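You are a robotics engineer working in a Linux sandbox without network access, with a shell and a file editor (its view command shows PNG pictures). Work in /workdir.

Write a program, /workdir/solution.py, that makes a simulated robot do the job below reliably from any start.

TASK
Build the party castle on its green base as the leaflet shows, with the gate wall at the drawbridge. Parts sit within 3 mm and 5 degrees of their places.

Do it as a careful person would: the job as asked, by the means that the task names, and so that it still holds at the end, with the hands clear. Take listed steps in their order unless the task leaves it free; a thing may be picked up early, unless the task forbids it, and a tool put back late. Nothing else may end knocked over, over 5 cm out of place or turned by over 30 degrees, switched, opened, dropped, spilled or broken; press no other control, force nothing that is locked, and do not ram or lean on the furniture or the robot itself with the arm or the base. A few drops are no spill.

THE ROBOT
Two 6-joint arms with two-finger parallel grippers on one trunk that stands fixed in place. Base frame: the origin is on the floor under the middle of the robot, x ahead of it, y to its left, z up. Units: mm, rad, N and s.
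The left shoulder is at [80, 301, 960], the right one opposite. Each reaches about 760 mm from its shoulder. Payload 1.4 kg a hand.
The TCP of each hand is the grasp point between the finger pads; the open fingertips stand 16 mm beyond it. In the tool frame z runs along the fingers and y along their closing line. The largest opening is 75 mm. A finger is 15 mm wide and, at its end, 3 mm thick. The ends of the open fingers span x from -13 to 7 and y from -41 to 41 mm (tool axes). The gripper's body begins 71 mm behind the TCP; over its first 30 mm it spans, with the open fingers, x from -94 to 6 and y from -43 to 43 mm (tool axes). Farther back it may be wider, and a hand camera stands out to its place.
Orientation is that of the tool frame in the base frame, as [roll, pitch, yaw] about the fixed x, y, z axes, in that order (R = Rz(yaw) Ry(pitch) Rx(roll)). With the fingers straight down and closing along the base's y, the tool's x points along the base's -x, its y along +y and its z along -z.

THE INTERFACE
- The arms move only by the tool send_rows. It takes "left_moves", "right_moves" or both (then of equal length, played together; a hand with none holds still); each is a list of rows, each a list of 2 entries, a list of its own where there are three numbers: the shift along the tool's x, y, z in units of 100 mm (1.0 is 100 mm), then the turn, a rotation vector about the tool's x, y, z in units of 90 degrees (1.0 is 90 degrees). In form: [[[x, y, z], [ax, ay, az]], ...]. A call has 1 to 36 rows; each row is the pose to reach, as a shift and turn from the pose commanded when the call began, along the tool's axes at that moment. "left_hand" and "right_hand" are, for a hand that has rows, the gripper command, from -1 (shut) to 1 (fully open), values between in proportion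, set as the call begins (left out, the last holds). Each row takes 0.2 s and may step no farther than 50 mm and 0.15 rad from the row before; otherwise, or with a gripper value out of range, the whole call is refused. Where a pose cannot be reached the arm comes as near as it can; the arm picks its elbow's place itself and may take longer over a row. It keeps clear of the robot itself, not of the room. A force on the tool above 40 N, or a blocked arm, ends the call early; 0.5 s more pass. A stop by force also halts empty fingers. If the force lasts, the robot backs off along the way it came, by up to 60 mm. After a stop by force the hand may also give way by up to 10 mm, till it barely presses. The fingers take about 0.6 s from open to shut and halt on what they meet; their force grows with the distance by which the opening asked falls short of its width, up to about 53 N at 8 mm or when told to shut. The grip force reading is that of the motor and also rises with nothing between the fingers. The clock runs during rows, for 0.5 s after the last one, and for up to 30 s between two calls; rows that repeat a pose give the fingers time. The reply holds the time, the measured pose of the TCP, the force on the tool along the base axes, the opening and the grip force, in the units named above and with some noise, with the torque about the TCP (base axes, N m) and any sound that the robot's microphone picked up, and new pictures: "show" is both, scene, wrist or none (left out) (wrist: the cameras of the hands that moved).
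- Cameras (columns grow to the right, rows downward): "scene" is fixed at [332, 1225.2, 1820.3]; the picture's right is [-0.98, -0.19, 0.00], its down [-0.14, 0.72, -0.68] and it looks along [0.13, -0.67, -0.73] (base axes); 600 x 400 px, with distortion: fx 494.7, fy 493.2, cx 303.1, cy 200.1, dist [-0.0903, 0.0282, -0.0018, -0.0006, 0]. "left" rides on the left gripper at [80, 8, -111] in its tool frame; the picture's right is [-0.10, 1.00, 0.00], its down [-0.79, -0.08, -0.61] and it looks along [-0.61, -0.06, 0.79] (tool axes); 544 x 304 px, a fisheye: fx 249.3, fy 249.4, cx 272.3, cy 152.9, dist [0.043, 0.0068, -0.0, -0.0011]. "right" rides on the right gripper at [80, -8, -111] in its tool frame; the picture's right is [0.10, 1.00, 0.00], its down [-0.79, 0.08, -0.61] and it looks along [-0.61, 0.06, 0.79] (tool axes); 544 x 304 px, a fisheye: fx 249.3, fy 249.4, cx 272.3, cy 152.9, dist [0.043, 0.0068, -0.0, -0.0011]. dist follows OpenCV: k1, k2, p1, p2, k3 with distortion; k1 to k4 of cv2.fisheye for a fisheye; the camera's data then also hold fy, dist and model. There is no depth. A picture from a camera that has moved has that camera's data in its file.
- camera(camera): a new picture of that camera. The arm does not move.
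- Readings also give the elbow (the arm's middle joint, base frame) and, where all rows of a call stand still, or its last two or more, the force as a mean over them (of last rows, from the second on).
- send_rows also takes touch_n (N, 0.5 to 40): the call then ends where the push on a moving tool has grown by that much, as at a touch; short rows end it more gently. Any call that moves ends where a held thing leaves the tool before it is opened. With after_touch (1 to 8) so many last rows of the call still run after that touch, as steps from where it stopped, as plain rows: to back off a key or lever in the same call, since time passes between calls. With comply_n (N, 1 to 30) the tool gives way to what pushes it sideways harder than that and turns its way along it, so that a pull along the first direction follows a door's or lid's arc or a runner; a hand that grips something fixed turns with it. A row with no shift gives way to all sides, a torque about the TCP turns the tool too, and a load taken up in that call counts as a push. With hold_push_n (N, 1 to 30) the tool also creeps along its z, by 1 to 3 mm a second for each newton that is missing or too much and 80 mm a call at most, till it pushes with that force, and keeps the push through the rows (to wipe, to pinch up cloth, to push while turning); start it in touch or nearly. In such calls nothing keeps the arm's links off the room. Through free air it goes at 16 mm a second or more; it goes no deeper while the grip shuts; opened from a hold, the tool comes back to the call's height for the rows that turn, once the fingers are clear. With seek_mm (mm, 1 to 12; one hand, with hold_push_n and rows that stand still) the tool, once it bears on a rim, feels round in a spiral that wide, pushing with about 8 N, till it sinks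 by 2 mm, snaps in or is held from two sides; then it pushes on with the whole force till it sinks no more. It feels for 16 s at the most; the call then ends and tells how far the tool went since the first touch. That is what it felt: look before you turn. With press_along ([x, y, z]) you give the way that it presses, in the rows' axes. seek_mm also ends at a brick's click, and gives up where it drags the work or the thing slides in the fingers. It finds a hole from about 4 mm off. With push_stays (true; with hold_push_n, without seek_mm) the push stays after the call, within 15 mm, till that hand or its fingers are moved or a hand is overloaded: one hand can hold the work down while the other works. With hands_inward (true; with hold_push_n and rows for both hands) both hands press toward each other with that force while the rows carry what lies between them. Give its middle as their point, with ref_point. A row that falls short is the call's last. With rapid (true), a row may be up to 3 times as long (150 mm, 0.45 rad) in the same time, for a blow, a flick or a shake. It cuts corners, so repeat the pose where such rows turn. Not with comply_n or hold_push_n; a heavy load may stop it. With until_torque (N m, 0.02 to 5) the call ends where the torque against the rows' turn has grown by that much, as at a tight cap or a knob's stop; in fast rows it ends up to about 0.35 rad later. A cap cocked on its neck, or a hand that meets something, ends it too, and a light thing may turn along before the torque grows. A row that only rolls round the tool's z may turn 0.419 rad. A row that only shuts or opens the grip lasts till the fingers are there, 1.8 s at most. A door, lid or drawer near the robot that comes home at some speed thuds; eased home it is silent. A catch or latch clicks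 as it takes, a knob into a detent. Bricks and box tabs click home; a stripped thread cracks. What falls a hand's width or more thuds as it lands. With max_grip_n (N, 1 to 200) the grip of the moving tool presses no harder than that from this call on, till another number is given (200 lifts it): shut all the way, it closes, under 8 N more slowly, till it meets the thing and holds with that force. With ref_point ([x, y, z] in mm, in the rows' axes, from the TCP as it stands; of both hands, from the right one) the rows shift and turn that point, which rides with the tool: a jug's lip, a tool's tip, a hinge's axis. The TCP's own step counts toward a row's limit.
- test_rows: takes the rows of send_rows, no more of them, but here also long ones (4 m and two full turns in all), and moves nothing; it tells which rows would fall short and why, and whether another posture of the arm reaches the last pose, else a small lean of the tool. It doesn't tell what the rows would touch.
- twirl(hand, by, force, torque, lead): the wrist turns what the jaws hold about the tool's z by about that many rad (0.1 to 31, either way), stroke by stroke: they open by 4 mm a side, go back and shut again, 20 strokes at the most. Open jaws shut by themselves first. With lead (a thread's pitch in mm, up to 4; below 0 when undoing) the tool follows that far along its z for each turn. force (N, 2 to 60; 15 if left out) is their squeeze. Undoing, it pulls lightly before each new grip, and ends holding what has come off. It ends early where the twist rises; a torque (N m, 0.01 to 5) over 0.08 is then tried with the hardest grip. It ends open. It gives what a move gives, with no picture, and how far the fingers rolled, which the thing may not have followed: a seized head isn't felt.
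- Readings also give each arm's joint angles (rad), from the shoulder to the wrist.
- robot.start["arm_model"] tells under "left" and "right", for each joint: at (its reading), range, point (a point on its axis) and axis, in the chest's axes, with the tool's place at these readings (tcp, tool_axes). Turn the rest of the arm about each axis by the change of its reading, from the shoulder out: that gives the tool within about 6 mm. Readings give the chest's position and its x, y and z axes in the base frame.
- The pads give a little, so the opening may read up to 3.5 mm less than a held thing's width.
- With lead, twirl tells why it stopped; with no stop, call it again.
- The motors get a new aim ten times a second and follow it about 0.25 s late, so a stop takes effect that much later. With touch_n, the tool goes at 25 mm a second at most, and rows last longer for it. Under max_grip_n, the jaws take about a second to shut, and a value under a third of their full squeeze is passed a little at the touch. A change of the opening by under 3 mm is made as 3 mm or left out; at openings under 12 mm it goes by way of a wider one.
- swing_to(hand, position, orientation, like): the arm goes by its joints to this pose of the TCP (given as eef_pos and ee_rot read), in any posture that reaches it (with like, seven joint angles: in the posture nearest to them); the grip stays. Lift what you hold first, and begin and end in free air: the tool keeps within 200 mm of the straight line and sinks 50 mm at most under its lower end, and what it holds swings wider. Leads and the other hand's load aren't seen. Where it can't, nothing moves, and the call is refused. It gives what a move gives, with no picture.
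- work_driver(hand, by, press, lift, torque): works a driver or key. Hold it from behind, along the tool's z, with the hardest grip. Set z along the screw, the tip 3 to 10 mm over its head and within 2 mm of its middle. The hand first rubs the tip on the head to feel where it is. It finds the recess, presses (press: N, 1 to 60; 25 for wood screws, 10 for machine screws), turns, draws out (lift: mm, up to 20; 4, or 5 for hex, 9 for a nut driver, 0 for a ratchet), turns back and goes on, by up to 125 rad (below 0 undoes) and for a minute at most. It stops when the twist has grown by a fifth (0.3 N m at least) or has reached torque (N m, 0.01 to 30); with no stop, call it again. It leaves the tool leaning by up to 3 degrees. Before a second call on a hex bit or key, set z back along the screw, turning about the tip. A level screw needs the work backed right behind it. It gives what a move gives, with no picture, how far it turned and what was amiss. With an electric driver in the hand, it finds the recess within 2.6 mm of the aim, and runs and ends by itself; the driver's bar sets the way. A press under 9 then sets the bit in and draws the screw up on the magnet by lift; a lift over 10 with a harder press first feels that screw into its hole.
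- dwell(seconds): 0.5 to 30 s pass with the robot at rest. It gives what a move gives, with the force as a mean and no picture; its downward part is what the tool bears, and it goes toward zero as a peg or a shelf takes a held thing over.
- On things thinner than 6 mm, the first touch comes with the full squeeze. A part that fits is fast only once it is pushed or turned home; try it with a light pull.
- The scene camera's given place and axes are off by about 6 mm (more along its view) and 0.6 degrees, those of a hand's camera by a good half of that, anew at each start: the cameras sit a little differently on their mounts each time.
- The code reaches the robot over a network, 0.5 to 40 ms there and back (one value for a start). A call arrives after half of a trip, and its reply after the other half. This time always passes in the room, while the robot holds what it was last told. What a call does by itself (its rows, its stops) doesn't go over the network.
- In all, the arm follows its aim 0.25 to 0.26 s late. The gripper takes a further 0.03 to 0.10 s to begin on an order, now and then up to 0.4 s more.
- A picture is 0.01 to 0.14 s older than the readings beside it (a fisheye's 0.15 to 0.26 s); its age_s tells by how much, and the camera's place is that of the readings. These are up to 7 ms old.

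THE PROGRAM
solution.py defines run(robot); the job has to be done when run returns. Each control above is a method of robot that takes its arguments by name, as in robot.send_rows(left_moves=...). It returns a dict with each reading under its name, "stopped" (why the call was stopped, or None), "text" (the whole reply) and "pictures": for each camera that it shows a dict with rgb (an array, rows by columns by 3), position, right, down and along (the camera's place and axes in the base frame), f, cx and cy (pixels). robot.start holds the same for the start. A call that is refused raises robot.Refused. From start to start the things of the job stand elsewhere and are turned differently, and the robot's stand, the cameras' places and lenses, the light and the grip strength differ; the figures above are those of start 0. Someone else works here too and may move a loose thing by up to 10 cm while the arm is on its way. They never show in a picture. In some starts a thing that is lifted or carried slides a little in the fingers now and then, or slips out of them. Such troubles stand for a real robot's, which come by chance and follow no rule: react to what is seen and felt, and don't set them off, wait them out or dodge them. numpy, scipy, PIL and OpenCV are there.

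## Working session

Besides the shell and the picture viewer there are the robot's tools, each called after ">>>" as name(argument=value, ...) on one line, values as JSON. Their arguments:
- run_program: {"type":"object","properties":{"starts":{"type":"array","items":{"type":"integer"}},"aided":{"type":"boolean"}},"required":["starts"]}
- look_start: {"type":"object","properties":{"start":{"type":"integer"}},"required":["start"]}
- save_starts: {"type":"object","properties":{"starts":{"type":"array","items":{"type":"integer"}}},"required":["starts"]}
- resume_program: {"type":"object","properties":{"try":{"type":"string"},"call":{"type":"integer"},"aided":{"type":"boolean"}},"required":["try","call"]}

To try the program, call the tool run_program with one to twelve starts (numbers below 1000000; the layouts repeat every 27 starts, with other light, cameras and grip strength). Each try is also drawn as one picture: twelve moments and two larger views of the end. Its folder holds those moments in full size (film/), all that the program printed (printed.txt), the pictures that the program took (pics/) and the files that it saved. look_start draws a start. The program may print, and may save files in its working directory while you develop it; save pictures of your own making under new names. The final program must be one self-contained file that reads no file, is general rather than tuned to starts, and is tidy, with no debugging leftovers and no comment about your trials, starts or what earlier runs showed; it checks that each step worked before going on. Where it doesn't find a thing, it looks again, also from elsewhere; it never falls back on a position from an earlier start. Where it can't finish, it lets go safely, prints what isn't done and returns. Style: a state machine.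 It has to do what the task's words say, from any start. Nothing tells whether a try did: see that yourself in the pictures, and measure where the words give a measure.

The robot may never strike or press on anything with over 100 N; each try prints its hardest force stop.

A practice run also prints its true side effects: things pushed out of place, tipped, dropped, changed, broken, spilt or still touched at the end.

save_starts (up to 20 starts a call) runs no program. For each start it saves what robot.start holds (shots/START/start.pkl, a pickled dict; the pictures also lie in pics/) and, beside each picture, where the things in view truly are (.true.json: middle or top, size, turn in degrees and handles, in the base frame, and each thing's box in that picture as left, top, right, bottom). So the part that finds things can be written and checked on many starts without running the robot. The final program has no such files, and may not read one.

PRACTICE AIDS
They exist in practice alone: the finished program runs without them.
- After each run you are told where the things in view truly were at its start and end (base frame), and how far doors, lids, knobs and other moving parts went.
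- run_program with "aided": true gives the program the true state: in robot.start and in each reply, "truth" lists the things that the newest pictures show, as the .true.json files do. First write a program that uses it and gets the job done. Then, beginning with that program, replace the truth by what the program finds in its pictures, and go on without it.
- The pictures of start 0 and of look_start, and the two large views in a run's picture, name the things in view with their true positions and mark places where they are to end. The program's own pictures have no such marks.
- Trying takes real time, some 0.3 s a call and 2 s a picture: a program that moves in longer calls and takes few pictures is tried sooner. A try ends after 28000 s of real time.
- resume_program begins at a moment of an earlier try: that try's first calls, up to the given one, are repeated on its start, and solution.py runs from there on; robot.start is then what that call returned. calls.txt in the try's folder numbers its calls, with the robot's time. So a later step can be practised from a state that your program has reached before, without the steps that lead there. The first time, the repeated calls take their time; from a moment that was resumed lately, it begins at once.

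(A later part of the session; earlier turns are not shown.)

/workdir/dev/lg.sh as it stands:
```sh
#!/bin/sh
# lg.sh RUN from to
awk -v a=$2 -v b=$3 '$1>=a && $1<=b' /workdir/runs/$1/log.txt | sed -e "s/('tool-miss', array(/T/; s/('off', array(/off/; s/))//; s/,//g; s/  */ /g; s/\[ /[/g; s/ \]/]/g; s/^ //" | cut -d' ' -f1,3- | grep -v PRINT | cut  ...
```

```bash
cd /workdir && cat src/j_planning.py
```

```text
# ---------------------------------------------------------------- grasps and plans

SNUG = 3.5  # the least clearance of a hand at a grasp unless there is no other way, in mm
WIDE = 24.0  # the clearance that a hand likes to keep from the castle while it takes a part
BACK_OFF, LIFT, HOVER = 55.0, 34.0, 14.0
FLAG_DEPTH = 21.0

# A way to hold a part: the tool's pose and the point between the pads in the part's frame, the part's width there,
# how much wider the fingers are to open, and how little it is liked.
Grasp = collections.namedtuple("Grasp", "tool pinch width spare cost")


def grasp(pinch, pad, axes, width, spare, cost):
    return Grasp(frame(pinch, axes) @ frame(np.negative(pad)), np.array(pinch, float), width, spare, cost)


def tower_grasps():
    return [grasp((0, 0, height), (-5, 0, 2), tool_axes(0.0, tilt * DEG), 2 * TOWER_HALF, 26,
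                  min(((tilt - 20) / 40) ** 2, 5 + abs(tilt) / 60) + abs(72 - height) / 25)
            for height in (84, 72, 56, 42, 28) for tilt in np.arange(-150, 151, 7.5)]


def wall_grasps(height):
    faces = [grasp((x, 0, height - depth), (-3, 0, 7), tool_axes(0.0, tilt * DEG), WALL_THICK, 26,
                   ((tilt - 20) / 40) ** 2 + abs(x) / 25 + (26 - depth) / 16)
             for depth in (13, 26) for x in (-42, -28, -14, 0, 14, 28, 42) for tilt in np.arange(-60, 91, 7.5)]
    flat = rotation(X * math.pi / 2)
    edges = [grasp((x, 0, height / 2), (6 * np.sign(tilt), 0, 14.5), flat @ tool_axes(0.0, tilt * DEG), height, 13, 8)
             for x in (-30, 30) for tilt in (-30, -15, 0, 15, 30, 45)]
    return faces + edges * (height < FULL_OPENING - 8)


def roof_grasps():
    return [grasp((0, 0, 2.5 + 6 * abs(math.cos(tilt)) + 8 * abs(math.sin(tilt))), (0, 0, 10), tool_axes(0.0, tilt),
                  2 * ROOF_RADIUS, 21, ((tilt / DEG - 15) / 40) ** 2) for tilt in np.arange(-150, 151, 7.5) * DEG]


def flag_grasps():
    return [grasp((2, 0, 50), (-2, 0, 7), tool_axes(heading, tilt * DEG), 2 * POLE_RADIUS, 24, ((tilt - 20) / 40) ** 2)
            for heading in (0.0, math.pi) for tilt in np.arange(-45, 91, 7.5)]


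def skews(axis, most, step, price):
    """Turns by which the fingers may stand askew to a part, which then turns into line as they shut; with their costs."""
    return [(rotation(axis * sign * angle * DEG), price * (angle / most) ** 1.5 + 0.5, angle * DEG)
            for angle in np.arange(step, most + 1, step) for sign in (-1, 1)]


class Handling:
    """How a kind of part may be gripped and put down, and how exactly it has to be brought to its place."""

    def __init__(self, grasps, symmetry, askew, force, play, levers, rests, regrasp, makeshifts=()):
        """`levers` tell how many mm of the play a rad of lean and a rad of turn use up. `rests` are the leans and turns
        in which it may be set down, and `regrasp` is the cost of that. `makeshifts` are the ways to let it go before
        it is home, each as its lean, its turn, how far it still has to slide, and the cost of that."""
        self.grasps, self.force, self.play, self.rests, self.regrasp = grasps, force, play, rests, regrasp
        self.sturdy = regrasp < 20  # whether it can be set down anywhere without risk
        self.weights = np.array([1, 1, 1, levers[0], levers[0], levers[1]])
        self.tools = np.array([each.tool for each in grasps])
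        self.pinches = np.array([each.pinch for each in grasps])
        self.costs = np.array([each.cost for each in grasps])
        self.openings = np.array([each.width + each.spare for each in grasps])
        self.releases = np.minimum(self.openings, [each.width + 18 for each in grasps])
        self.symmetries = np.array([turn(Z, k * 2 * math.pi / symmetry) for k in range(symmetry)])
        self.skews = [(np.eye(3), 0.0, 0.0), *askew]
        self.makeshifts = [(0, 0, 0, 0.0), *makeshifts]


WALL_MAKESHIFTS = [(0, 0, short, short / 5) for short in (8, 16, 24, 32)] + [
    (sign * lean, 0, short, 5 + 1.5 * lean) for lean, short in ((3, 40), (6, 62), (9, 72)) for sign in (-1, 1)]
FLAG_MAKESHIFTS = [(sign * lean, 0, 0, 1 + lean / 2) for lean in (3, 6) for sign in (-1, 1)] + [
    (0, sign * angle, 0, 6 + angle / 8) for angle in (20, 40, 60) for sign in (-1, 1)]
TOWER_SKEWS = skews(Z, 24, 12, 3) + skews(X, 30, 10, 4)
TOWER_SKEWS += [(first @ second, 4 + cost + more, max(angle, other)) for first, cost, angle in skews(Z, 24, 12, 3)
                for second, more, other in skews(X, 30, 15, 4)]
RACK_PLAY = 5 * DEG  # a wall that is taken more askew than this wedges in its rack
WALL_SKEWS = [(twist, cost + (30 if angle > RACK_PLAY else 4), angle) for twist, cost, angle in skews(X, 24, 4, 14)]
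SHORT_GRIPS = [(0, 0.0), (12, 3.0)]  # how far the fingers may stop short on a tower, and the cost of that
UPRIGHT = [(0, yaw) for yaw in range(0, 360, 45)]
ROOF_HANDLING = Handling(roof_grasps(), 24, [], 25, 0.8, (15, 0), UPRIGHT[:1], 12)
HANDLING = {
    "tower": Handling(tower_grasps(), 4, TOWER_SKEWS, 30, 0.55, (14, 22),
                      [(0, yaw) for yaw in (0, 30, 60)] + [(90, yaw) for yaw in range(0, 360, 30)], 12),
    "wall": Handling(wall_grasps(WALL_HEIGHT), 2, WALL_SKEWS, 25, 0.7, (28, 53), UPRIGHT[:4], 60, WALL_MAKESHIFTS),
    "gate": Handling(wall_grasps(GATE_HEIGHT), 2, WALL_SKEWS, 25, 0.7, (28, 53), UPRIGHT[:4], 60, WALL_MAKESHIFTS),
    "blue roof": ROOF_HANDLING, "purple roof": ROOF_HANDLING,
    "flag": Handling(flag_grasps(), 1, skews(Z, 56, 8, 5), 20, 0.6, (12, 7), UPRIGHT, np.inf, FLAG_MAKESHIFTS),
}


class Slot:
    """A place in the castle: the part's pose in the base's frame, how far above that it enters its socket,
    grooves or hole, and the places whose parts hold it."""

    def __init__(self, name, kind, pose, depth, supports=()):
        self.name, self.kind, self.pose, self.depth, self.supports = name, kind, pose, depth, supports


CORNERS = ("front left", "front right", "back right", "back left")
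TOWER_TOP = TOWER_HEIGHT - SOCKET_DEPTH
TOWERS = [Slot(f"{name} tower", "tower", standing(x, y, -SOCKET_DEPTH), SOCKET_DEPTH) for name, (x, y) in zip(CORNERS, SOCKETS)]
WALLS = [Slot(name, kind, standing(*np.add(SOCKETS[i - 1], SOCKETS[i]) / 2, 0, (i + 1) % 2 * math.pi / 2), TOWER_TOP,
              (TOWERS[i - 1], TOWERS[i]))
         for i, (name, kind) in enumerate([("left wall", "wall"), ("gate", "gate"), ("right wall", "wall"), ("back wall", "wall")])]
ROOFS = [Slot(f"{name} roof", f"{colour} roof", shifted(tower.pose, Z * TOWER_HEIGHT), PEG_HEIGHT, (tower,))
         for name, tower, colour in zip(CORNERS, TOWERS, ("purple", "blue", "purple", "blue"))]
FLAGS = [Slot(f"{name} flag", "flag", shifted(roof.pose, Z * (ROOF_HEIGHT - FLAG_DEPTH)), FLAG_DEPTH, (roof,))
         for name, roof in zip(CORNERS, ROOFS)]
STEPS = [TOWERS, [WALLS[0], *WALLS[2:]], [WALLS[1]], ROOFS, FLAGS]

# A way to let go of a part: its pose then, the heights above that to come down through, and the cost.
Way = collections.namedtuple("Way", "pose rises cost")


def slot_ways(base, slot):
    for lean, twist, short, cost in HANDLING[slot.kind].makeshifts:
        mouth = base.pose @ slot.pose @ standing(0, 0, slot.depth, twist * DEG)
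        top = slot.depth - short + HOVER
        yield Way(mouth @ turn(X, lean * DEG) @ frame(Z * (short - slot.depth)),
                  np.linspace(top, 0, math.ceil(top / 30), endpoint=False), cost)


def backed_off(tools, distance):
    """Tool poses drawn away from a part, half upward and half back along the fingers."""
    poses = np.array(tools)
    poses[..., :3, 3] += distance * unit(Z - poses[..., :3, 2])
    return poses


def berth(arm, castle, tools, opening):
    """How far the hand keeps from the parts of the castle on its way down to each tool pose, up to WIDE."""
    space = Space(arm, castle, opening)
    return np.min([space.hand_clearance(backed_off(tools, distance), castle, WIDE) for distance in (0, 25, BACK_OFF)], 0)


def ease(arm, bodies, tools, opening, rises, daring=False, castle=()):
    """The cost of coming to each tool pose, of leaving it, and of rising from it by the given heights; inf if it can't.
    With `daring`, the last margins are given up. The parts in `castle` are given a wide berth where that can be done."""
    costs, index = np.full(len(tools), np.inf), np.arange(len(tools))
    moves = [lambda poses: poses, lambda poses: backed_off(poses, BACK_OFF), lambda poses: backed_off(poses, 20)]
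    moves += [functools.partial(shifted, shift=Z * rise) for rise in rises]
    postures, slack = [], np.full(len(tools), 1.0)
    for move in moves:
        joints = np.full((len(tools), 6), np.nan)
        joints[index] = arm.calibration.backward(move(tools[index]))
        slack[index] = np.minimum(slack[index], arm.calibration.leeway(joints[index]))
        index = index[slack[index] > (-0.05 if daring else -0.02)]
        postures.append(joints)
    space, room = Space(arm, bodies + arm.other.bodies(arm.other.parked), opening), np.full(len(tools), 12.0)
    for joints in postures:
        if len(index):
            room[index] = np.minimum(room[index], space.clearance(joints[index], 12.0))
            index = index[room[index] >= (-2.0 if daring else 1.0)]
    costs[index] = (4 * ((12 - room) / 8.5) ** 2 + 10 * np.maximum(0, SNUG - room)
                    + 3 * np.maximum(0, 1 - slack / 0.3) ** 2 + 800 * np.maximum(0, -slack))[index]
    costs[index] += ((WIDE - berth(arm, castle, tools[index], opening)) / 8) ** 2
    elbows = np.min(postures, 0)[index, 2]
    costs[index] += 12 * np.maximum(0, 1 - (elbows - LOWEST[2]) / 0.3) ** 2  # a nearly straight arm is hard to steer
    return costs


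class Options:
    """For each arm and each grasp of a part, the cheapest way found to have the hand there."""

    def __init__(self, handling, castle=()):
        self.handling, self.castle = handling, castle
        self.costs = np.full((2, len(handling.grasps)), np.inf)
        self.details = {}

    def offer(self, arms, bodies, pose, tools, openings, rises, cost, skew=0.0):
        """Tries tool poses, given in the part's frame, and keeps those that are cheaper than what is known."""
        poses = pose @ self.handling.symmetries
        for (side, arm), opening in itertools.product(enumerate(arms), np.unique(openings)):
            grasps = np.flatnonzero((openings == opening) & (self.costs[side] > cost))
            if len(grasps):
                tried = (poses[:, None] @ tools[grasps]).reshape(-1, 4, 4)
                costs = cost + ease(arm, bodies, tried, opening, rises, castle=self.castle).reshape(len(poses), -1)
                for index, best, least in zip(grasps, costs.argmin(0), costs.min(0)):
                    if least < self.costs[side, index]:
                        self.costs[side, index] = least
                        self.details[side, index] = Take(arm, self.handling.grasps[index], poses[best], tools[index],
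                                                         opening, max(rises), skew)


# How a part is taken: `pose` is the one of its equivalent poses that `tool` is given in.
Take = collections.namedtuple("Take", "arm grasp pose tool opening lift skew")


def pick_options(arms, bodies, castle, part, lift):
    """The ways to take a part where it is."""
    handling = HANDLING[part.kind]
    options = Options(handling, castle)
    for (short, price), (twist, cost, angle) in itertools.product(SHORT_GRIPS[:1 + (part.kind == "tower")], handling.skews):
        tools = handling.tools @ frame(-Z * short)
        tools[:, :3, :3] = twist @ tools[:, :3, :3]
        tools[:, :3, 3] = handling.pinches + (tools[:, :3, 3] - handling.pinches) @ twist.T
        openings = np.minimum(handling.openings + 6 * round(9 * math.sin(angle)), FULL_OPENING)
        options.offer(arms, bodies + [part], part.pose, tools, openings, [lift], cost + price, angle)
    return options


def put_options(arms, bodies, kind, ways):
    """The ways to let go of a part; where it then rests freely, they are also ways to take it up again."""
    handling = HANDLING[kind]
    options = Options(handling)
    for way in ways:
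        options.offer(arms, bodies, way.pose, handling.tools, handling.releases, way.rises, way.cost)
    return options


def cheapest(first, second):
    """The cost of the best grasp that suits both, and how it is taken."""
    total = first.costs + second.costs + 2 * first.handling.costs
    return total.min(), first.details.get(np.unravel_index(total.argmin(), total.shape))


def best_way(arm, bodies, ways):
    """The best way to let go of what an arm holds, with the one of the equivalent poses that suits it; or None."""
    handling, ways = HANDLING[arm.load.kind], list(ways)
    poses = np.array([way.pose for way in ways])[:, None] @ handling.symmetries
    costs = np.array([way.cost + ease(arm, bodies, own @ inverse(arm.hold), arm.release, way.rises, daring=True)
                      for way, own in zip(ways, poses)])
    way, symmetry = np.unravel_index(costs.argmin(), costs.shape)
    return ways[way]._replace(pose=poses[way, symmetry]) if np.isfinite(costs.min()) else None


FLAG_SKIN = np.vstack([solid.skin(1.5)[0] for solid in SHAPES["flag"].solids])


def flag_offsets(tools, pose, twist):
    """How far each point of a flag lies from the middle of the fingers, toward the one that would turn it back by `twist`,
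    for each tool pose; NaN for points that the pads would pass by."""
    x, y, z = np.moveaxis((apply(pose, FLAG_SKIN) - tools[:, None, :3, 3]) @ tools[:, :3, :3], -1, 0)
    sides = np.sign(twist * tools[:, :3, 1] @ pose[:3, 1])
    return np.where((z < 16) & (x < 6) & (x > -6 - 0.88 * (16 - z)), sides[:, None] * y, np.nan)


def touching(tool, pose, twist):
    """The opening at which a finger meets a flag."""
    return 2 * np.fmax.reduce(flag_offsets(tool[None], pose, twist)[0])


def way_to_turn(arms, bodies, flag, twist, rank):
    """A place for a hand to turn a flag back by `twist` with one finger, while the other stays clear: the best one
    if `rank` is 0, or else one so far down the list. None if there is none."""
    goal = flag.pose @ turn(Z, -twist)
    tools = np.array([goal @ frame((radius, 0, FLAG_HEIGHT - PENNANT_HEIGHT / 2), tool_axes(heading * DEG, tilt * DEG)) @ frame(-Z * 7)
                      for radius in (20, 26) for tilt in range(-45, 91, 15) for skew in range(-60, 61, 10)
                      for heading in (skew, skew + 180)])
    offsets = flag_offsets(tools, goal, twist)
    front, back = np.fmax.reduce(offsets, 1), np.fmin.reduce(offsets, 1)
    levers = np.where(offsets > front[:, None] - 1.5, FLAG_SKIN[:, 0], np.inf).min(1)
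    squareness = tools[:, :3, 1] @ goal[:3, 1]
    tools[:, :3, 3] += (np.sign(twist * squareness) * ((front + back) / 2 - 8))[:, None] * tools[:, :3, 1]
    end, start, beyond = (np.fmax.reduce(flag_offsets(tools, goal @ turn(Z, angle), twist), 1)
                          for angle in (0, twist, twist + math.copysign(12 * DEG, twist)))
    usable = (levers > 10) & (end < start) & (start < FULL_OPENING / 2 - 5) & (beyond > start + 1.5)
    tools, costs = tools[usable], (80 / levers + 3 / squareness ** 2 + 2 * tools[:, 2, 2])[usable]
    costs = np.array([costs + ease(arm, bodies + [flag], tools, FULL_OPENING, []) + ease(arm, bodies, tools, 18, []) for arm in arms])
    count = np.isfinite(costs).sum()
    if not count:
        return None
    side, best = np.unravel_index(np.argsort(costs, None)[rank % count], costs.shape)
    return Take(arms[side], None, goal, inverse(goal) @ tools[best], FULL_OPENING, 0.0, 0.0)


def ranked_jobs(now, later):
    """Pairs of a slot and a part, best first, from their costs at present and once the other slots are filled."""
    slots, parts = (list(dict.fromkeys(pair[k] for pair in now)) for k in (0, 1))

    def total(pair):
        others = [slot for slot in slots if slot is not pair[0]]
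        spare = [part for part in parts if part is not pair[1]] + [None] * (len(slots) - len(parts))
        return 1.05 * now[pair] + min(sum(later.get(other, 1000) for other in zip(others, order))
                                      for order in itertools.permutations(spare))

    return sorted(now, key=total)


def rough_cost(pick, put):
    """The cost of taking a part to a slot, with a guess at that of setting it down on the way, or of changing hands."""
    picks, puts = np.minimum(pick.costs.min(1), 60), np.minimum(put.costs.min(1), 60)
    return min(cheapest(pick, put)[0], 2.5 * min(pick.handling.regrasp, 100) + min((picks + puts).min(), 25 + picks.min() + puts.min()))


def squared(hold, grasp):
    """A part's pose in the tool frame once the fingers have turned it into line and pushed it to their middle."""
    pinch, normal = apply(hold, grasp.pinch), hold[:3, :3] @ grasp.tool[:3, 1]
    twist = unit(cross(normal, Y)) * math.acos(min(1.0, normal[1]))
    return frame(pinch * [1, 0, 1], rotation(twist) @ hold[:3, :3]) @ frame(-grasp.pinch)


def nearest_like(pose, kind, other):
    """Of the poses in which a part looks the same, the one nearest to another."""
    return min(pose @ HANDLING[kind].symmetries, key=lambda each: norm(difference(each, other)[3:]))
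```

```bash
cd /workdir && cat src/b_shapes.py
```

```text
# ---------------------------------------------------------------- shapes

# Colours as log(red / green) and log(blue / green), how far they may be washed out or deepened
# (as shares of that), how far they may stray sideways, and the range of their brightness.
PAINTS = {
    "green": (-0.66, -0.74, 0.45, 2.5, 0.30, 10, 300),
    "brown": (0.52, -0.42, 0.65, 2.0, 0.20, 10, 300),
    "purple": (0.42, 0.76, 0.45, 2.0, 0.22, 10, 300),
    "blue": (-0.60, 0.52, 0.50, 2.5, 0.25, 10, 300),
    "lilac": (0.42, 0.76, 0.2, 2.0, 0.22, 10, 300),  # purple and blue as they may look at a roof's glossy rim
    "azure": (-0.60, 0.52, 0.0, 2.5, 0.25, 10, 300),
    "pink": (0.55, 0.28, 0.50, 2.0, 0.17, 30, 300),
    "yellow": (0.15, -1.05, 0.62, 2.0, 0.20, 45, 300),
    "gold": (0.15, -1.05, 0.33, 2.0, 0.24, 40, 300),  # yellow as it may look at a glancing angle
    "wood": (0.17, -0.40, 0.62, 1.6, 0.11, 45, 300),
    "cream": (0.05, -0.15, 0.15, 1.75, 0.10, 55, 300),
    "ivory": (0.05, -0.15, 0.0, 2.6, 0.13, 45, 300),  # cream as it may look near the wooden table
    "violet": (0.42, 0.76, 0.08, 2.0, 0.26, 10, 300),  # purple as a small patch of it may look
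    "grey": (-0.03, 0.07, -0.4, 3.5, 0.10, 48, 300),
    "stone": (-0.10, 0.0, -0.7, 2.2, 0.16, 38, 300),  # grey as it may look in shade and in the light of its neighbours
    "black": (0.01, -0.01, -12.0, 12.0, 0.15, -10, 95),
    "board": (0.19, -0.07, 0.3, 2.0, 0.10, 15, 130),
}
PAINT_NAMES = list(PAINTS)
PAINT_TABLE = np.array(list(PAINTS.values()), np.float32)
OUTLINE, DARKER = -1, -2  # what lies beyond an edge, where that is not a paint


class Solid:
    """A convex piece of a thing."""

    def __init__(self, corners, paint=None, bevel=0.0):
        self.corners = np.asarray(corners, float)
        self.paint, self.bevel = paint, bevel
        self.hull = ConvexHull(self.corners)
        self.planes = np.unique(self.hull.equations.round(5), axis=0)

    def edges(self):
        """Yields the ends of each edge and the normals of its two faces."""
        hull = self.hull
        for i, neighbours in enumerate(hull.neighbors):
            for k, j in enumerate(neighbours):
                first, second = hull.equations[i, :3], hull.equations[j, :3]
                if j > i and first @ second < 0.9999:
                    yield *self.corners[np.delete(hull.simplices[i], k)], first, second

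    def skin(self, spacing):
        """Points all over the surface, with their normals."""
        points, normals = [], []
        for simplex, plane in zip(self.hull.simplices, self.hull.equations):
            a, b, c = self.corners[simplex]
            n = math.ceil(max(norm(a - b), norm(b - c), norm(c - a)) / spacing * 1.5)
            shares = np.array([(i, j, n - i - j) for i in range(n + 1) for j in range(n + 1 - i)]) / n
            points.append(shares @ [a, b, c])
            normals.append(np.tile(plane[:3], (len(shares), 1)))
        points, normals = np.vstack(points), np.vstack(normals)
        kept = np.unique(np.round(points / spacing), axis=0, return_index=True)[1]
        return points[kept], normals[kept]


def box(xs, ys, zs, paint=None, bevel=0.0):
    return Solid(list(itertools.product(xs, ys, zs)), paint, bevel)


def circle(radius, z, count):
    return [(radius * math.cos(a), radius * math.sin(a), z) for a in np.arange(count) * 2 * math.pi / count]


def turned(profile, count, paint=None):
    return Solid([corner for radius, z in profile for corner in circle(radius, z, count)], paint)


class Mark:
    """Lines on a face, running anticlockwise round a patch of paint, or with that paint on their left."""

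    def __init__(self, corners, normal, inside, beyond, closed=True):
        corners = np.asarray(corners, float)
        self.lines = list(zip(corners, np.roll(corners, -1, 0)))[:None if closed else -1]
        self.normal, self.inside, self.beyond = np.asarray(normal, float), inside, beyond


class Shape:
    """A rigid thing: solids that hide and obstruct, and the edges by which it is found in pictures."""

    def __init__(self, solids, marks=(), spacing=2.5, hull=None, motley=False):
        """The outline is that of the painted solids, or that of `hull` if one is given; `motley` ones show against each other."""
        self.solids, self.motley = solids, motley
        self.corners = np.vstack([solid.corners for solid in solids])
        self.centre = (self.corners.min(0) + self.corners.max(0)) / 2
        self.radius = norm(self.corners - self.centre).max()
        self.planes = np.vstack([solid.planes for solid in solids]).astype(np.float32)
        self.starts = np.cumsum([0] + [len(solid.planes) for solid in solids[:-1]])
        rows = []
        for solid in [hull] if hull else solids:
            if solid.paint:
                rows += [self.edge_rows(a, b, first, second, solid.bevel, solid.paint, OUTLINE, spacing)
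                         for a, b, first, second in solid.edges()]
        for mark in marks:
            rows += [self.edge_rows(a, b, mark.normal, mark.normal, 0, mark.inside, mark.beyond, spacing)
                     for a, b in mark.lines]
        self.edges = np.vstack(rows) if rows else np.zeros((0, 15))

    @staticmethod
    def edge_rows(start, end, first, second, bevel, inside, beyond, spacing):
        points = along(start, end, spacing, 1.0)
        paints = [PAINT_NAMES.index(paint) if paint in PAINTS else paint for paint in (inside, beyond)]
        common = np.concatenate([unit(end - start), first, second, [bevel], paints])
        return np.hstack([points, np.tile(common, (len(points), 1))])

    def distance(self, points):
        """How far points lie outside (a little short near corners); negative inside."""
        heights = self.planes[:, :3] @ np.asarray(points, np.float32).T + self.planes[:, 3:]
        return np.maximum.reduceat(heights, self.starts).min(0)

    def hides(self, eye, points, grow=0.0):
        """Whether the shape, grown by so much, lies between the eye and each point."""
        rays = points - eye
        share = np.clip((rays @ (self.centre - eye)) / (rays * rays).sum(1), 0, 1)
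        near = norm(eye + share[:, None] * rays - self.centre) < self.radius + 2 * abs(grow)
        hidden = np.zeros(len(points), bool)
        if near.any():
            height = (self.planes[:, :3] @ eye + self.planes[:, 3] - grow).astype(np.float32)[:, None]
            slope = self.planes[:, :3] @ rays[near].astype(np.float32).T
            crossing = -height / np.where(abs(slope) < 1e-6, 1e-6, slope)
            enter = np.maximum.reduceat(np.where(slope <= -1e-6, crossing, 0), self.starts)
            leave = np.minimum.reduceat(np.where(slope <= -1e-6, 1, crossing), self.starts)
            hidden[near] = (np.maximum(enter, 0) < np.minimum(leave, 1)).any(0)
        return hidden

    def visible_edges(self, eye):
        """Edge points that the eye sees: places, directions, outward directions and the paints on both sides.
        A flat face that is seen almost edge on mirrors the room, and its far edges are left out."""
        rays = unit(self.edges[:, :3] - eye)
        first, second = (self.edges[:, 6:9] * rays).sum(1), (self.edges[:, 9:12] * rays).sum(1)
        outline = self.edges[:, 14] == OUTLINE
        glancing = (np.minimum(first, second) > -0.08) & ((self.edges[:, 6:9] * self.edges[:, 9:12]).sum(1) < 0.5)
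        kept = np.where(outline, (first * second < 0) & ~glancing, first < -0.2) & (abs((self.edges[:, 3:6] * rays).sum(1)) < 0.96)
        rows, rays, outline = self.edges[kept], rays[kept], outline[kept]
        normals = rows[:, 6:9] + rows[:, 9:12]
        outward = unit(cross(rays, rows[:, 3:6]))
        outward[outline] *= np.sign((outward * normals).sum(1))[outline, None]
        points = rows[:, :3] + rows[:, 12:13] * (outward - normals)
        beside = rows[:, :3] + 1.0 * outward + (0 if self.motley else 400) * rays
        kept = ~self.hides(eye, np.where(outline[:, None], beside, points - 1.5 * rays))
        return points[kept], rows[kept, 3:6], outward[kept], rows[kept, 13:15].astype(int)


def rectangle(xs, ys, z=0.0):
    return [(xs[0], ys[0], z), (xs[1], ys[0], z), (xs[1], ys[1], z), (xs[0], ys[1], z)]


# The castle as the leaflet shows it, in the frame of the base's top; the drawbridge points along -y.
SOCKETS = [(-70, -65), (70, -65), (70, 75), (-70, 75)]
SOCKET_HALF, SOCKET_DEPTH, BASE_HEIGHT = 22.7, 8.0, 18.0
TOWER_HALF, TOWER_HEIGHT, PEG_HEIGHT = 22.0, 100.0, 10.0
GROOVE_HALF, GROOVE_DEPTH = 4.0, 6.0
WINDOW_MIDDLE, WINDOW_HALF, WINDOW_HEIGHTS = 13.0, 3.0, (66.0, 84.0)
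WALL_HALF, WALL_THICK, WALL_HEIGHT, GATE_HEIGHT = 53.0, 6.0, 62.0, 78.0
MERLON, MERLON_HEIGHT = 106 / 7, 8.0
ROOF_RADIUS, ROOF_SKIRT, ROOF_HEIGHT, ROOF_TOP, ROOF_HOLE = 27.0, 13.0, 54.0, 6.75, 3.8
POLE_RADIUS, FLAG_HEIGHT, PENNANT_LENGTH, PENNANT_HEIGHT = 2.5, 62.0, 34.5, 22.0

# The boards that the walls and the flags come on, in frames on the table under their middles.
BOARD_HEIGHT, BOARD_ROW = 9.0, (-93, -31, 31, 93)
RACK_PLACES = [standing(x, 55, BOARD_HEIGHT, -math.pi / 2) for x in BOARD_ROW]
STAND_PLACES = [standing(x, -80, 7, -math.pi / 2) for x in BOARD_ROW]

# The leaflet leans back from its lower edge, which lies along y; it is known by two of its green pictures.
PAGE = turn(Y, 30 * DEG) @ turn(Z, -math.pi / 2) @ turn(X, math.pi / 2)
PAGE_PATCHES = [rectangle((106.5, 195), (15, 109)), [(-197, 188, 0), (-143, 162, 0), (-106, 193, 0), (-158, 213, 0)]]


def base_shape():
    marks = [Mark(rectangle((x - SOCKET_HALF, x + SOCKET_HALF), (y - SOCKET_HALF, y + SOCKET_HALF))[::-1],
                  Z, "green", DARKER) for x, y in SOCKETS]
    marks.append(Mark(np.roll(rectangle((-18, 18), (-108.5, -69)), -1, 0), Z, "brown", "green", closed=False))
    xs, ys, heights = (-105, 105), (-110, 110), (-BASE_HEIGHT, 0)
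    (left, front), (right, back) = SOCKETS[0], SOCKETS[2]

    def strips(low, first, second, high):
        return [(low, first - SOCKET_HALF), (first + SOCKET_HALF, second - SOCKET_HALF), (second + SOCKET_HALF, high)]

    solids = [box(xs, ys, (-BASE_HEIGHT, -SOCKET_DEPTH))]
    solids += [box(strip, ys, heights) for strip in strips(xs[0], left, right, xs[1])]
    solids += [box(xs, strip, heights) for strip in strips(ys[0], front, back, ys[1])]
    return Shape(solids, marks, spacing=3.5, hull=box(xs, ys, heights, "green", 0.5))


def tower_shape():
    core, heights = TOWER_HALF - GROOVE_DEPTH, (0, TOWER_HEIGHT)
    top = TOWER_HEIGHT + PEG_HEIGHT
    solids = [box((-core, core), (-core, core), heights),
              turned([(6, TOWER_HEIGHT), (6, top - 1.5), (4.5, top)], 16)]
    marks = []
    for x, y in itertools.product((-1, 1), repeat=2):
        solids.append(box((x * GROOVE_HALF, x * TOWER_HALF), (y * GROOVE_HALF, y * TOWER_HALF), heights, "ivory", 0.5))
    for quarter in range(4):
        face = turn(Z, quarter * math.pi / 2) @ frame((0, -TOWER_HALF, 0)) @ turn(X, math.pi / 2)
        for side in (-1, 1):
            window = rectangle((side * WINDOW_MIDDLE - WINDOW_HALF, side * WINDOW_MIDDLE + WINDOW_HALF), WINDOW_HEIGHTS)
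            marks.append(Mark(apply(face, window), face[:3, 2], "violet", "ivory"))
            rim = [(side * GROOVE_HALF, TOWER_HEIGHT - 2, 0), (side * GROOVE_HALF, 2, 0)][::side]
            marks.append(Mark(apply(face, rim), face[:3, 2], "ivory", DARKER, closed=False))
    return Shape(solids, marks)


def wall_shape(height, paint):
    faces, top = (-WALL_THICK / 2, WALL_THICK / 2), height - MERLON_HEIGHT
    solids = [box((-WALL_HALF, WALL_HALF), faces, (0, top), paint, 0.4)]
    for left in np.linspace(-WALL_HALF, WALL_HALF - MERLON, 4):
        solids.append(box((left, left + MERLON), faces, (top - 2, height), paint, 0.4))
    return Shape(solids)


def roof_shape(paint):
    cone = turned([(ROOF_RADIUS, 0), (ROOF_RADIUS, ROOF_SKIRT), (ROOF_TOP, ROOF_HEIGHT)], 40, paint)
    return Shape([cone], [Mark(circle(ROOF_HOLE, ROOF_HEIGHT, 12)[::-1], Z, paint, DARKER)])


def flag_shape():
    outline = [(2, FLAG_HEIGHT - PENNANT_HEIGHT), (PENNANT_LENGTH, FLAG_HEIGHT - PENNANT_HEIGHT / 2), (2, FLAG_HEIGHT)]
    pennant = Solid([(x, y, z) for x, z in outline for y in (-1.5, 1.5)], "gold")
    return Shape([turned([(POLE_RADIUS, 0), (POLE_RADIUS, FLAG_HEIGHT)], 16, "wood"), pennant], spacing=1.5, motley=True)


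def board_shape(fittings):
    return Shape([box((-139, 139), (-134, 134), (0, BOARD_HEIGHT), "board"), *fittings], spacing=5.0)


def leaflet_shape():
    corners = apply(PAGE, rectangle((-210, 210), (0, 297)))
    return Shape([Solid(np.vstack([corners, corners * [1, 1, 0]]))],
                 [Mark(apply(PAGE, patch), PAGE[:3, 2], "green", "cream") for patch in PAGE_PATCHES], spacing=3.0)


SHAPES = {
    "rack": board_shape([box((x - 13, x + 13), (y - 8, y + 8), (0, 21)) for x in BOARD_ROW for y in (20, 90)]),
    "stand": board_shape([box((-115, 115), (-92, -68), (BOARD_HEIGHT, 27), "wood")]), "leaflet": leaflet_shape(),
    "base": base_shape(), "tower": tower_shape(), "flag": flag_shape(),
    "wall": wall_shape(WALL_HEIGHT, "stone"), "gate": wall_shape(GATE_HEIGHT, "pink"),
    "blue roof": roof_shape("azure"), "purple roof": roof_shape("lilac"),
}
```

```bash
cd /workdir && ls runs/072_start1008 | head -20; ls runs/072_start1008/pics | awk -F_ '$1>=480 && $1<=570' | head -60; cat dev/keep.py; sed -n 1,60p dev/ov.py
```

```text
calls.txt
ck_1011.pkl
ck_1027.pkl
ck_1054.pkl
ck_1058.pkl
ck_1079.pkl
ck_1094.pkl
ck_1123.pkl
ck_1129.pkl
ck_113.pkl
ck_1133.pkl
ck_1137.pkl
ck_154.pkl
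ck_169.pkl
ck_197.pkl
ck_218.pkl
ck_243.pkl
ck_262.pkl
ck_287.pkl
ck_307.pkl
481_right.json
481_right.png
482_left.json
482_left.png
484_right.json
484_right.png
485_left.json
485_left.png
487_right.json
487_right.png
488_left.json
488_left.png
490_right.json
490_right.png
491_left.json
491_left.png
494_right.json
494_right.png
495_left.json
495_left.png
498_right.json
498_right.png
499_left.json
499_left.png
503_left.json
503_left.png
506_left.json
506_left.png
508_left.json
508_left.png
510_left.json
510_left.png
529_left.json
529_left.png
531_left.json
531_left.png
535_right.json
535_right.png
537_right.json
537_right.png
543_left.json
543_left.png
545_left.json
545_left.png
547_left.json
547_left.png
550_left.json
550_left.png
552_left.json
552_left.png
554_left.json
554_left.png
564_right.json
564_right.png
565_left.json
565_left.png
566_right.json
566_right.png
568_left.json
568_left.png


# dev only
import pickle, time, os, glob, io, sys, traceback
np.set_printoptions(precision=2, suppress=True, linewidth=220)
G_=globals()
def fmt(d): return np.round(d*[1,1,1,1/DEG,1/DEG,1/DEG],1)
class Recorder:
    def __init__(s, robot, first=0):
        s.robot=robot; s.Refused=robot.Refused; s.start=robot.start; s.calls=first; s.pics=collections.Counter(); s.clock=0; s.log=[]
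    truth=scene=None; watch=staticmethod(lambda t:0)
    def __getattr__(s,name):
        def call(**kw):
            s.calls+=1
            if s.scene and name=='send_rows': kw['show']='scene'
            r=getattr(s.robot,name)(**kw)
            if s.scene and name=='send_rows': s.scene(r,kw); r['pictures']={}
            s.clock=r.get('clock',s.clock); s.last=r
            if r.get('truth') is not None and name=='camera': s.truth=r['truth']; s.watch(r['truth'])
            for h,p in r.get('pictures',{}).items(): s.pics[h]+=1; p['number']=s.calls
            return r
        return call
class Keeper(pickle.Pickler):
    def persistent_id(s,o):
        if isinstance(o,type) and G_.get(o.__name__) is o and o.__module__==Recorder.__module__: return ('class',o.__name__)
        if isinstance(o,Recorder): return ('robot',)
        if isinstance(o,Slot): return ('slot',o.name)
        if o is s.refused: return ('refused',)
        if isinstance(o,Shape):
            for k,v in SHAPES.items():
                if v is o: return ('shape',k)
            if hasattr(o,'made'): return ('made',)+o.made
        if isinstance(o,np.ndarray) and o.shape==(304,544,3):
            return ('image',str(o.dtype),cv2.imencode('.jpg',np.clip(o,0,255).astype(np.uint8),[1,97,cv2.IMWRITE_JPEG_SAMPLING_FACTOR,cv2.IMWRITE_JPEG_SAMPLING_FACTOR_444])[1].tobytes())
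class Taker(pickle.Unpickler):
    robot=None
    def persistent_load(s,p):
        if p[0]=='class': return G_[p[1]]
        if p[0]=='robot': return s.robot
        if p[0]=='slot': return [x for st in STEPS for x in st if x.name==p[1]][0]
        if p[0]=='refused': return getattr(s.robot,'Refused',KeyError)
        if p[0]=='shape': return SHAPES[p[1]]
        if p[0]=='made': return G_[p[1]](*p[2])
        if p[0]=='image': return cv2.imdecode(np.frombuffer(p[2],np.uint8),1).astype(p[1])
def _mark(name):
    f=G_[name]
    def g(*a): o=f(*a); o.made=(name,a); return o
    G_[name]=g
for _n in('hand_shape','wrist_shape','limb_shape'): _mark(_n)
def keep(o,path):
    with open(path,'wb') as f: k=Keeper(f); k.refused=getattr(o,'setbacks',[k,getattr(o,'refused',k)])[1]; k.dump(o)
def take(path,robot=None):
    with open(path,'rb') as f: t=Taker(f); t.robot=robot; return t.load()
def overlay(v,sightings=(),sc=2,lim=1.0,box=None):
    im=cv2.resize(np.clip(v.image,0,255).astype(np.uint8),None,fx=sc,fy=sc,interpolation=cv2.INTER_CUBIC); P=[]
    for s in sightings:
        if s.view is not v or not len(s.points): continue
        uv=(v.project(apply(s.body.pose,s.points))+.5)*sc-.5; m=np.full(len(uv),np.nan); m[s.found]=s.misses()[0]; P.append(uv)
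        for u,e in zip(uv,m):
            c=(255,0,0) if np.isnan(e) else (255,255,0) if abs(e)>lim else (0,255,255)
            x,y=int(round(u[0])),int(round(u[1])); im[max(y,0):max(y+1+(sc>2),0),max(x,0):max(x+1+(sc>2),0)]=c
    if box and P:
        c=(P[0].min(0)+P[0].max(0))/2; im=cv2.getRectSubPix(im,(box,box),(int(c[0]),int(c[1])))
    return im[::-1,::-1].copy()
def sheet(ims,cols,out='/workdir/viz/a.png',labels=None):
    H=max(i.shape[0] for i in ims);W=max(i.shape[1] for i in ims)
    ims=[cv2.copyMakeBorder(i,0,H-i.shape[0],0,W-i.shape[1],0) for i in ims]
    for k,i in enumerate(ims): cv2.putText(i,str(labels[k] if labels else k),(3,14),0,.5,(255,255,0),1)
    while len(ims)%cols: ims.append(np.zeros_like(ims[0]))
    cv2.imwrite(out,np.vstack([np.hstack(ims[i:i+cols]) for i in range(0,len(ims),cols)])[:,:,::-1])
# ov.py RUN call [call...] [-c crop] : overlays of the fits made on the pictures of these calls
import sys,pickle,glob,cv2,numpy as np
a=sys.argv[1:]; crop=0; cols=2; sc=1.5
for k in('-c','-n','-s'):
    if k in a:
        i=a.index(k); v=float(a[i+1]); del a[i:i+2]
        if k=='-c': crop=int(v)
        elif k=='-n': cols=int(v)
        else: sc=v
r=glob.glob('/workdir/runs/'+a[0])[0]; F=pickle.load(open(r+'/fits.pkl','rb')); ims=[]
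import os
pics=sorted((p for p in glob.glob(r+'/pics/*.png') if not os.path.basename(p).startswith('000_')),key=lambda p:int(os.path.basename(p).split('_')[0]))
calls=[int(l.split()[0]) for l in open(r+'/calls.txt') if l.split()[-1]=='camera']; M=dict(zip(calls[::-1],pics[::-1]))
for n in map(int,a[1:]):
    p=[M[n]] if n in M else []
    if not p: print('no picture',n); continue
    im=cv2.resize(cv2.imread(p[0]),None,fx=sc,fy=sc,interpolation=cv2.INTER_CUBIC); f=[x for x in F if x[1]==n]; c=np.array(im.shape[1::-1])/2
    if f:
        P=f[-1][3]; c=(np.median(P[:,:2],0)+.5)*sc
        for u,v,e in P:
            x,y=int(round((u+.5)*sc-.5)),int(round((v+.5)*sc-.5)); im[max(y,0):max(y+1+(sc>2),0),max(x,0):max(x+1+(sc>2),0)]=(0,0,255) if np.isnan(e) else (0,255,255) if abs(e)>1 else (255,255,0)
    if crop: im=cv2.getRectSubPix(im,(crop,crop),(int(c[0]),int(c[1])))
    im=im[::-1,::-1].copy(); cv2.putText(im,f'{n} {f[-1][0] if f else ""}',(3,14),0,.5,(0,255,255),1); ims.append(im)
while len(ims)%cols: ims.append(0*ims[0])
cv2.imwrite('/workdir/viz/a.png',np.vstack([np.hstack(ims[i:i+cols]) for i in range(0,len(ims),cols)]))
```

```bash
cd /workdir && dev/lg.sh 072_start1008 755 800 200 | head -40; dev/lg.sh 072_start1009 500 560 200 | head -70; dev/lg.sh 072_start1009 720 745 200
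```

```text
755 found blue roof[424 454 757]L116 [('leaflet' [734 433]) ('rack' [456 -254]) ('stand' [471 356])] missing {}
755 CHOOSE
755 -> back left roof [424 454 757] left pinch [0. 0. 11.78] tilt 42 in part 75 skew 0 open 75.0 rest None cpu 0
755 APPROACH
758 GRASP
758 confirm blue roof True [0.1 -0.9 -1. 0.4 -0.2 -0.] 81:81 T[19.3 -5.6 162.5 22.4 -11.4 -20.8] true [7 4 1] L114
760 confirm blue roof True [-0.5 0.1 0.3 -0. -0.4 -0.] 81:81/76:76 T[-10.4 19.6 49.8 0.9 1. -0.5] true [8 4 0] L114
762 confirm blue roof True [0.3 -0.1 -0.5 0.1 0. 0.] 81:81/76:76/77:78 T[-3.2 6.7 18.8 0.4 0.4 -0.4] true [8 5 1] L114
764 confirm blue roof True [0.1 0. 0.2 0.2 0.1 0.] 81:81/76:76/77:78/79:79 T[-0.2 1.1 0. 0.5 0.3 -0.2] true [7 4 1] L114
765 grip 0 -> 52.4 F [2.2 2.3 0.]
767 grip 0 -> 52.4 F [1.5 1.7 -2.8] sag 0.7
767 CHOOSE
767 CARRY
768 POST_OBSERVER
771 LINE_UP
773 castle base 0:0/60:74 [-0.3 -0. -0.] part 73:74/62:70 cam 0.9 0.9 true [12 3 0] L0
774 shake_to F [0. 1.7 0.1]
776 castle base 0:0/60:75 [-0. -0. 0.] part 74:74/58:65 cam 0.8 1.2 true [12 3 0] L1
776 miss [-1.65 3.84 0.38 0.46 -0.23] h 8.0 hold [0.9 -0.1 1.1 0. -0.3 -0.1]
777 shake [4 5 6]
779 castle base 0:0/60:75 [-0.4 -0.1 -0.] part 74:74/53:66 cam 1.4 1.3 true [12 3 -1] L2
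779 miss [-0.02 -0.08 -0.05 -0.03 -0.8] h 13.8 hold [0.8 -0.1 1.2 0. -0.3 -0.1]
780 dip F [-2.2 3.7 2.8]
782 castle base 3:3/59:74 [0. 0.1 -0.] part 53:54/59:66 cam 1.2 1.3 off [-0.2 0.8 1.7 0.4 0.8 -75.9] true [13 4 -1] L1
782 PUSH_HOME
785 castle base 3:3/60:75 [0. -0.1 0.1] part 53:53/57:65 cam 1.3 1.2 off [0.5 -0.3 0.8 0. -0.4 -74.8] true [12 3 -1] L0
786 grip 72.0 -> 72.4 F [-1.2 3.6 3.1]
787 CHECK_PLACE
789 castle base 0:0/60:75 [-0.1 0.1 -0.1] part 67:69/87:93 cam 1.2 1.4 off [0.7 -0.4 0.6 -0.1 -0.2 0.1] true [12 3 0] L0
789 CHOOSE
789 -> back left flag [562 256 769] left pinch [2. 0. 50.] tilt 26 in part 23 skew 16 open 41.0 rest None cpu 2
789 APPROACH
794 GRASP
794 confirm flag True [-1.3 -0.5 -0.2 2. -1.5 -0.2] 84:105 T[8.3 -38.8 138.7 -17.8 -1.9 -18.1] true [-50 8 0] L4 Y0
796 confirm flag True [4.1 1.6 -1.3 -0.9 1.3 -0.4] 93:106/96:108 T[-9.2 -17. 57. 0.2 -1.4 -0.] true [-54 6 1] L4 Y1
798 confirm flag True [-0.6 0.3 1. -0.1 0.1 -0.] 91:106/95:109/97:108 T[1.3 -4.5 22.3 0.1 -0.6 -0.] true [-54 5 0] L4 Y1
800 confirm flag True [0.1 -0.2 0.1 -0.3 0.2 -0.2] 88:106/95:107/97:108/93:109 T[0.2 0.4 3.1 0.2 -0.4 0.2] true [-54 5 0] L4 Y1
500 castle base 7:7/110:177 [0.1 -0.1 0.1] part 66:71/52:59 cam 1.5 2.0 off [-0.9 -0.8 4.5 -1.3 0.7 -14.3] true [6 5 0] L1
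500 PUSH_HOME
503 castle base 7:8/111:174 [-0.1 -0.1 0.1] part 62:68/54:61 cam 1.6 1.8 off [-0.4 -0.4 0.6 -0.7 1.4 -14.8] true [7 5 -1] L0
504 grip 72.0 -> 71.5 F [-0.9 -1.7 -0.7]
505 CHECK_PLACE
507 castle base 0:0/118:174 [0.4 0.5 -0.] part 68:79/83:92 cam 1.3 2.3 off [-0.2 -0.4 0.5 -0.4 1.3 -0.8] true [6 4 0] L0
507 CHOOSE
507 -> front left roof [317 -265 765] right pinch [0. 0. 10.37] tilt 15 in part 15 skew 0 open 75.0 rest None cpu 1
507 APPROACH
512 GRASP
512 confirm purple roof True [1.7 0.2 -1.1 -0.2 -1.3 0.] 49:70 T[-33.9 -5.4 165.1 11.8 2.9 -16.4] true [4 3 -2] L14
514 confirm purple roof True [-1.2 0. 0.2 -0. -0.2 0.] 49:67/48:92 T[-9.4 -1.1 54.2 -0. 0.6 -0.] true [5 3 -2] L14
516 confirm purple roof True [-0.2 -0.1 -0.3 -0.2 -0.1 -0.] 48:65/48:92/46:92 T[-4.3 -0.5 18.9 0.1 0.8 -0.1] true [6 3 -2] L14
518 confirm purple roof True [1.3 1. -2.6 1.2 -0. 0.] 52:68/50:92/46:92/47:92 T[-3.5 -1. 0.9 -1.1 0.5 -0.1] true [4 3 1] L14
524 trim F [4.3 -0.5 -2.9]
525 grip 0 -> 52.6 F [3.5 -1.2 0.1]
527 grip 0 -> 52.6 F [-0.1 -1. -2.6] sag -2.3
527 CHOOSE
527 CARRY
528 POST_OBSERVER
531 LINE_UP
533 castle base 63:88/60:72 [-0.5 -0.2 0.] part 79:84/39:42 cam 1.5 1.3 true [7 4 0] L13
533 TROUBLE the front left roof doesn't go in 
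533 RECOVER
535 CHOOSE
535 CARRY
536 POST_OBSERVER
539 LINE_UP
541 castle base 65:72/9:14 [0.2 0.3 -0.1] part 82:84/44:80 cam 2.1 2.2 true [7 5 -1] L0
541 POST_OBSERVER
544 LINE_UP
546 castle base 65:72/1:7 [0.6 0.2 -0.2] part 79:84/30:37 cam 2.0 2.9 true [7 4 0] L0
547 shake_to F [-1.7 -0.2 0.7]
549 castle base 67:74/0:7 [0.3 -0. -0.] part 78:84/33:37 cam 1.8 2.8 true [8 4 0] L1
549 miss [-0.84 0.02 -0.52 0.03 -0.06] h 13.9 hold [-3.4 0. -0.7 -0.3 -12.4 0.]
550 dip F [-5.9 -5.1 0.8]
552 castle base 72:79/0:6 [-0.1 -0.1 -0.1] part 74:84/25:33 cam 2.2 3.4 off [-1.2 -0.1 1.3 0.3 1.7 105.] true [8 4 0] L2
552 PUSH_HOME
555 castle base 73:80/0:5 [0.1 -0.2 0.] part 73:84/24:34 cam 1.5 3.3 off [-1.2 -0. -0.1 0.4 -0.1 105.1] true [7 3 0] L0
556 grip 72.0 -> 71.5 F [0.1 -0.3 -0.2]
557 CHECK_PLACE
559 castle base 69:83/0:7 [0.9 0.1 -0.] part 75:81/62:71 cam 2.4 3.1 off [-1.5 0.3 -0.1 0.8 0.3 0.] true [7 4 0] L0
559 CHOOSE
559 -> back left roof [379 420 767] left pinch [0. 0. 11.1] tilt 23 in part 23 skew 0 open 75.0 rest None cpu 0
559 APPROACH
720 castle base 0:0/37:64 [-0. 0.6 -0.2] part 38:40/60:64 cam 3.0 2.2 off [-0.2 0.1 14.6 0. 1.3 2.5] true [6 3 1] L1 Y0
720 PUSH_HOME
723 castle base 0:1/37:64 [-0.1 -0. -0.] part 18:20/40:46 cam 1.8 1.8 off [0.1 0.5 -0.1 -0.4 0.2 -0.1] true [6 4 1] L1 Y1
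724 grip 23.0 -> 23.0 F [1.2 -1.9 0.6]
725 CHECK_PLACE
727 castle base 0:0/40:64 [-0.3 -0.6 0.2] part 60:63/102:107 cam 3.3 2.2 off [1.4 0.5 -0.3 -0.4 -0.2 -2.] true [6 5 1] L1 Y3
727 CHOOSE
727 -> back left flag [566 258 769] left pinch [2. 0. 50.] tilt 34 in part 38 skew 0 open 29.0 rest None cpu 1
727 APPROACH
732 GRASP
732 confirm flag True [-3.2 0.6 -0. 1.5 4.8 -0.8] 49:53 T[56.6 -53.2 193.6 26.8 -32.8 -11.3] true [-55 5 0] L4 Y-1
732 TROUBLE no free way for the left arm 
732 RECOVER
732 CHOOSE
732 -> back left flag [504 258 770] left pinch [2. 0. 50.] tilt 27 in part 30 skew 0 open 29.0 rest None cpu 1
732 APPROACH
735 GRASP
735 confirm flag True [2.2 2.4 -0.2 1.3 -0.5 -0.8] 85:113 T[63.7 39.7 131.8 1.4 -23.2 -10.3] true [5 3 -1] L4 Y1
737 confirm flag True [-0.5 -1.2 0.3 -0.1 0. 0.2] 85:113/59:74 T[-2.1 14. 54.7 0.3 0.4 0.] true [5 4 -1] L4 Y1
739 confirm flag True [-0.5 1.6 0.2 0.4 0.2 -0.3] 82:113/54:69/47:69 T[-0.7 4.9 19.2 -0.4 -0.2 0.6] true [5 3 -1] L4 Y1
741 confirm flag True [0.3 -0.2 -2.1 -0.7 -0. 0.2] 85:111/57:68/51:67/46:66 T[0.6 0.6 4.5 0.7 -0.4 0.2] true [5 3 1] L4 Y1
```

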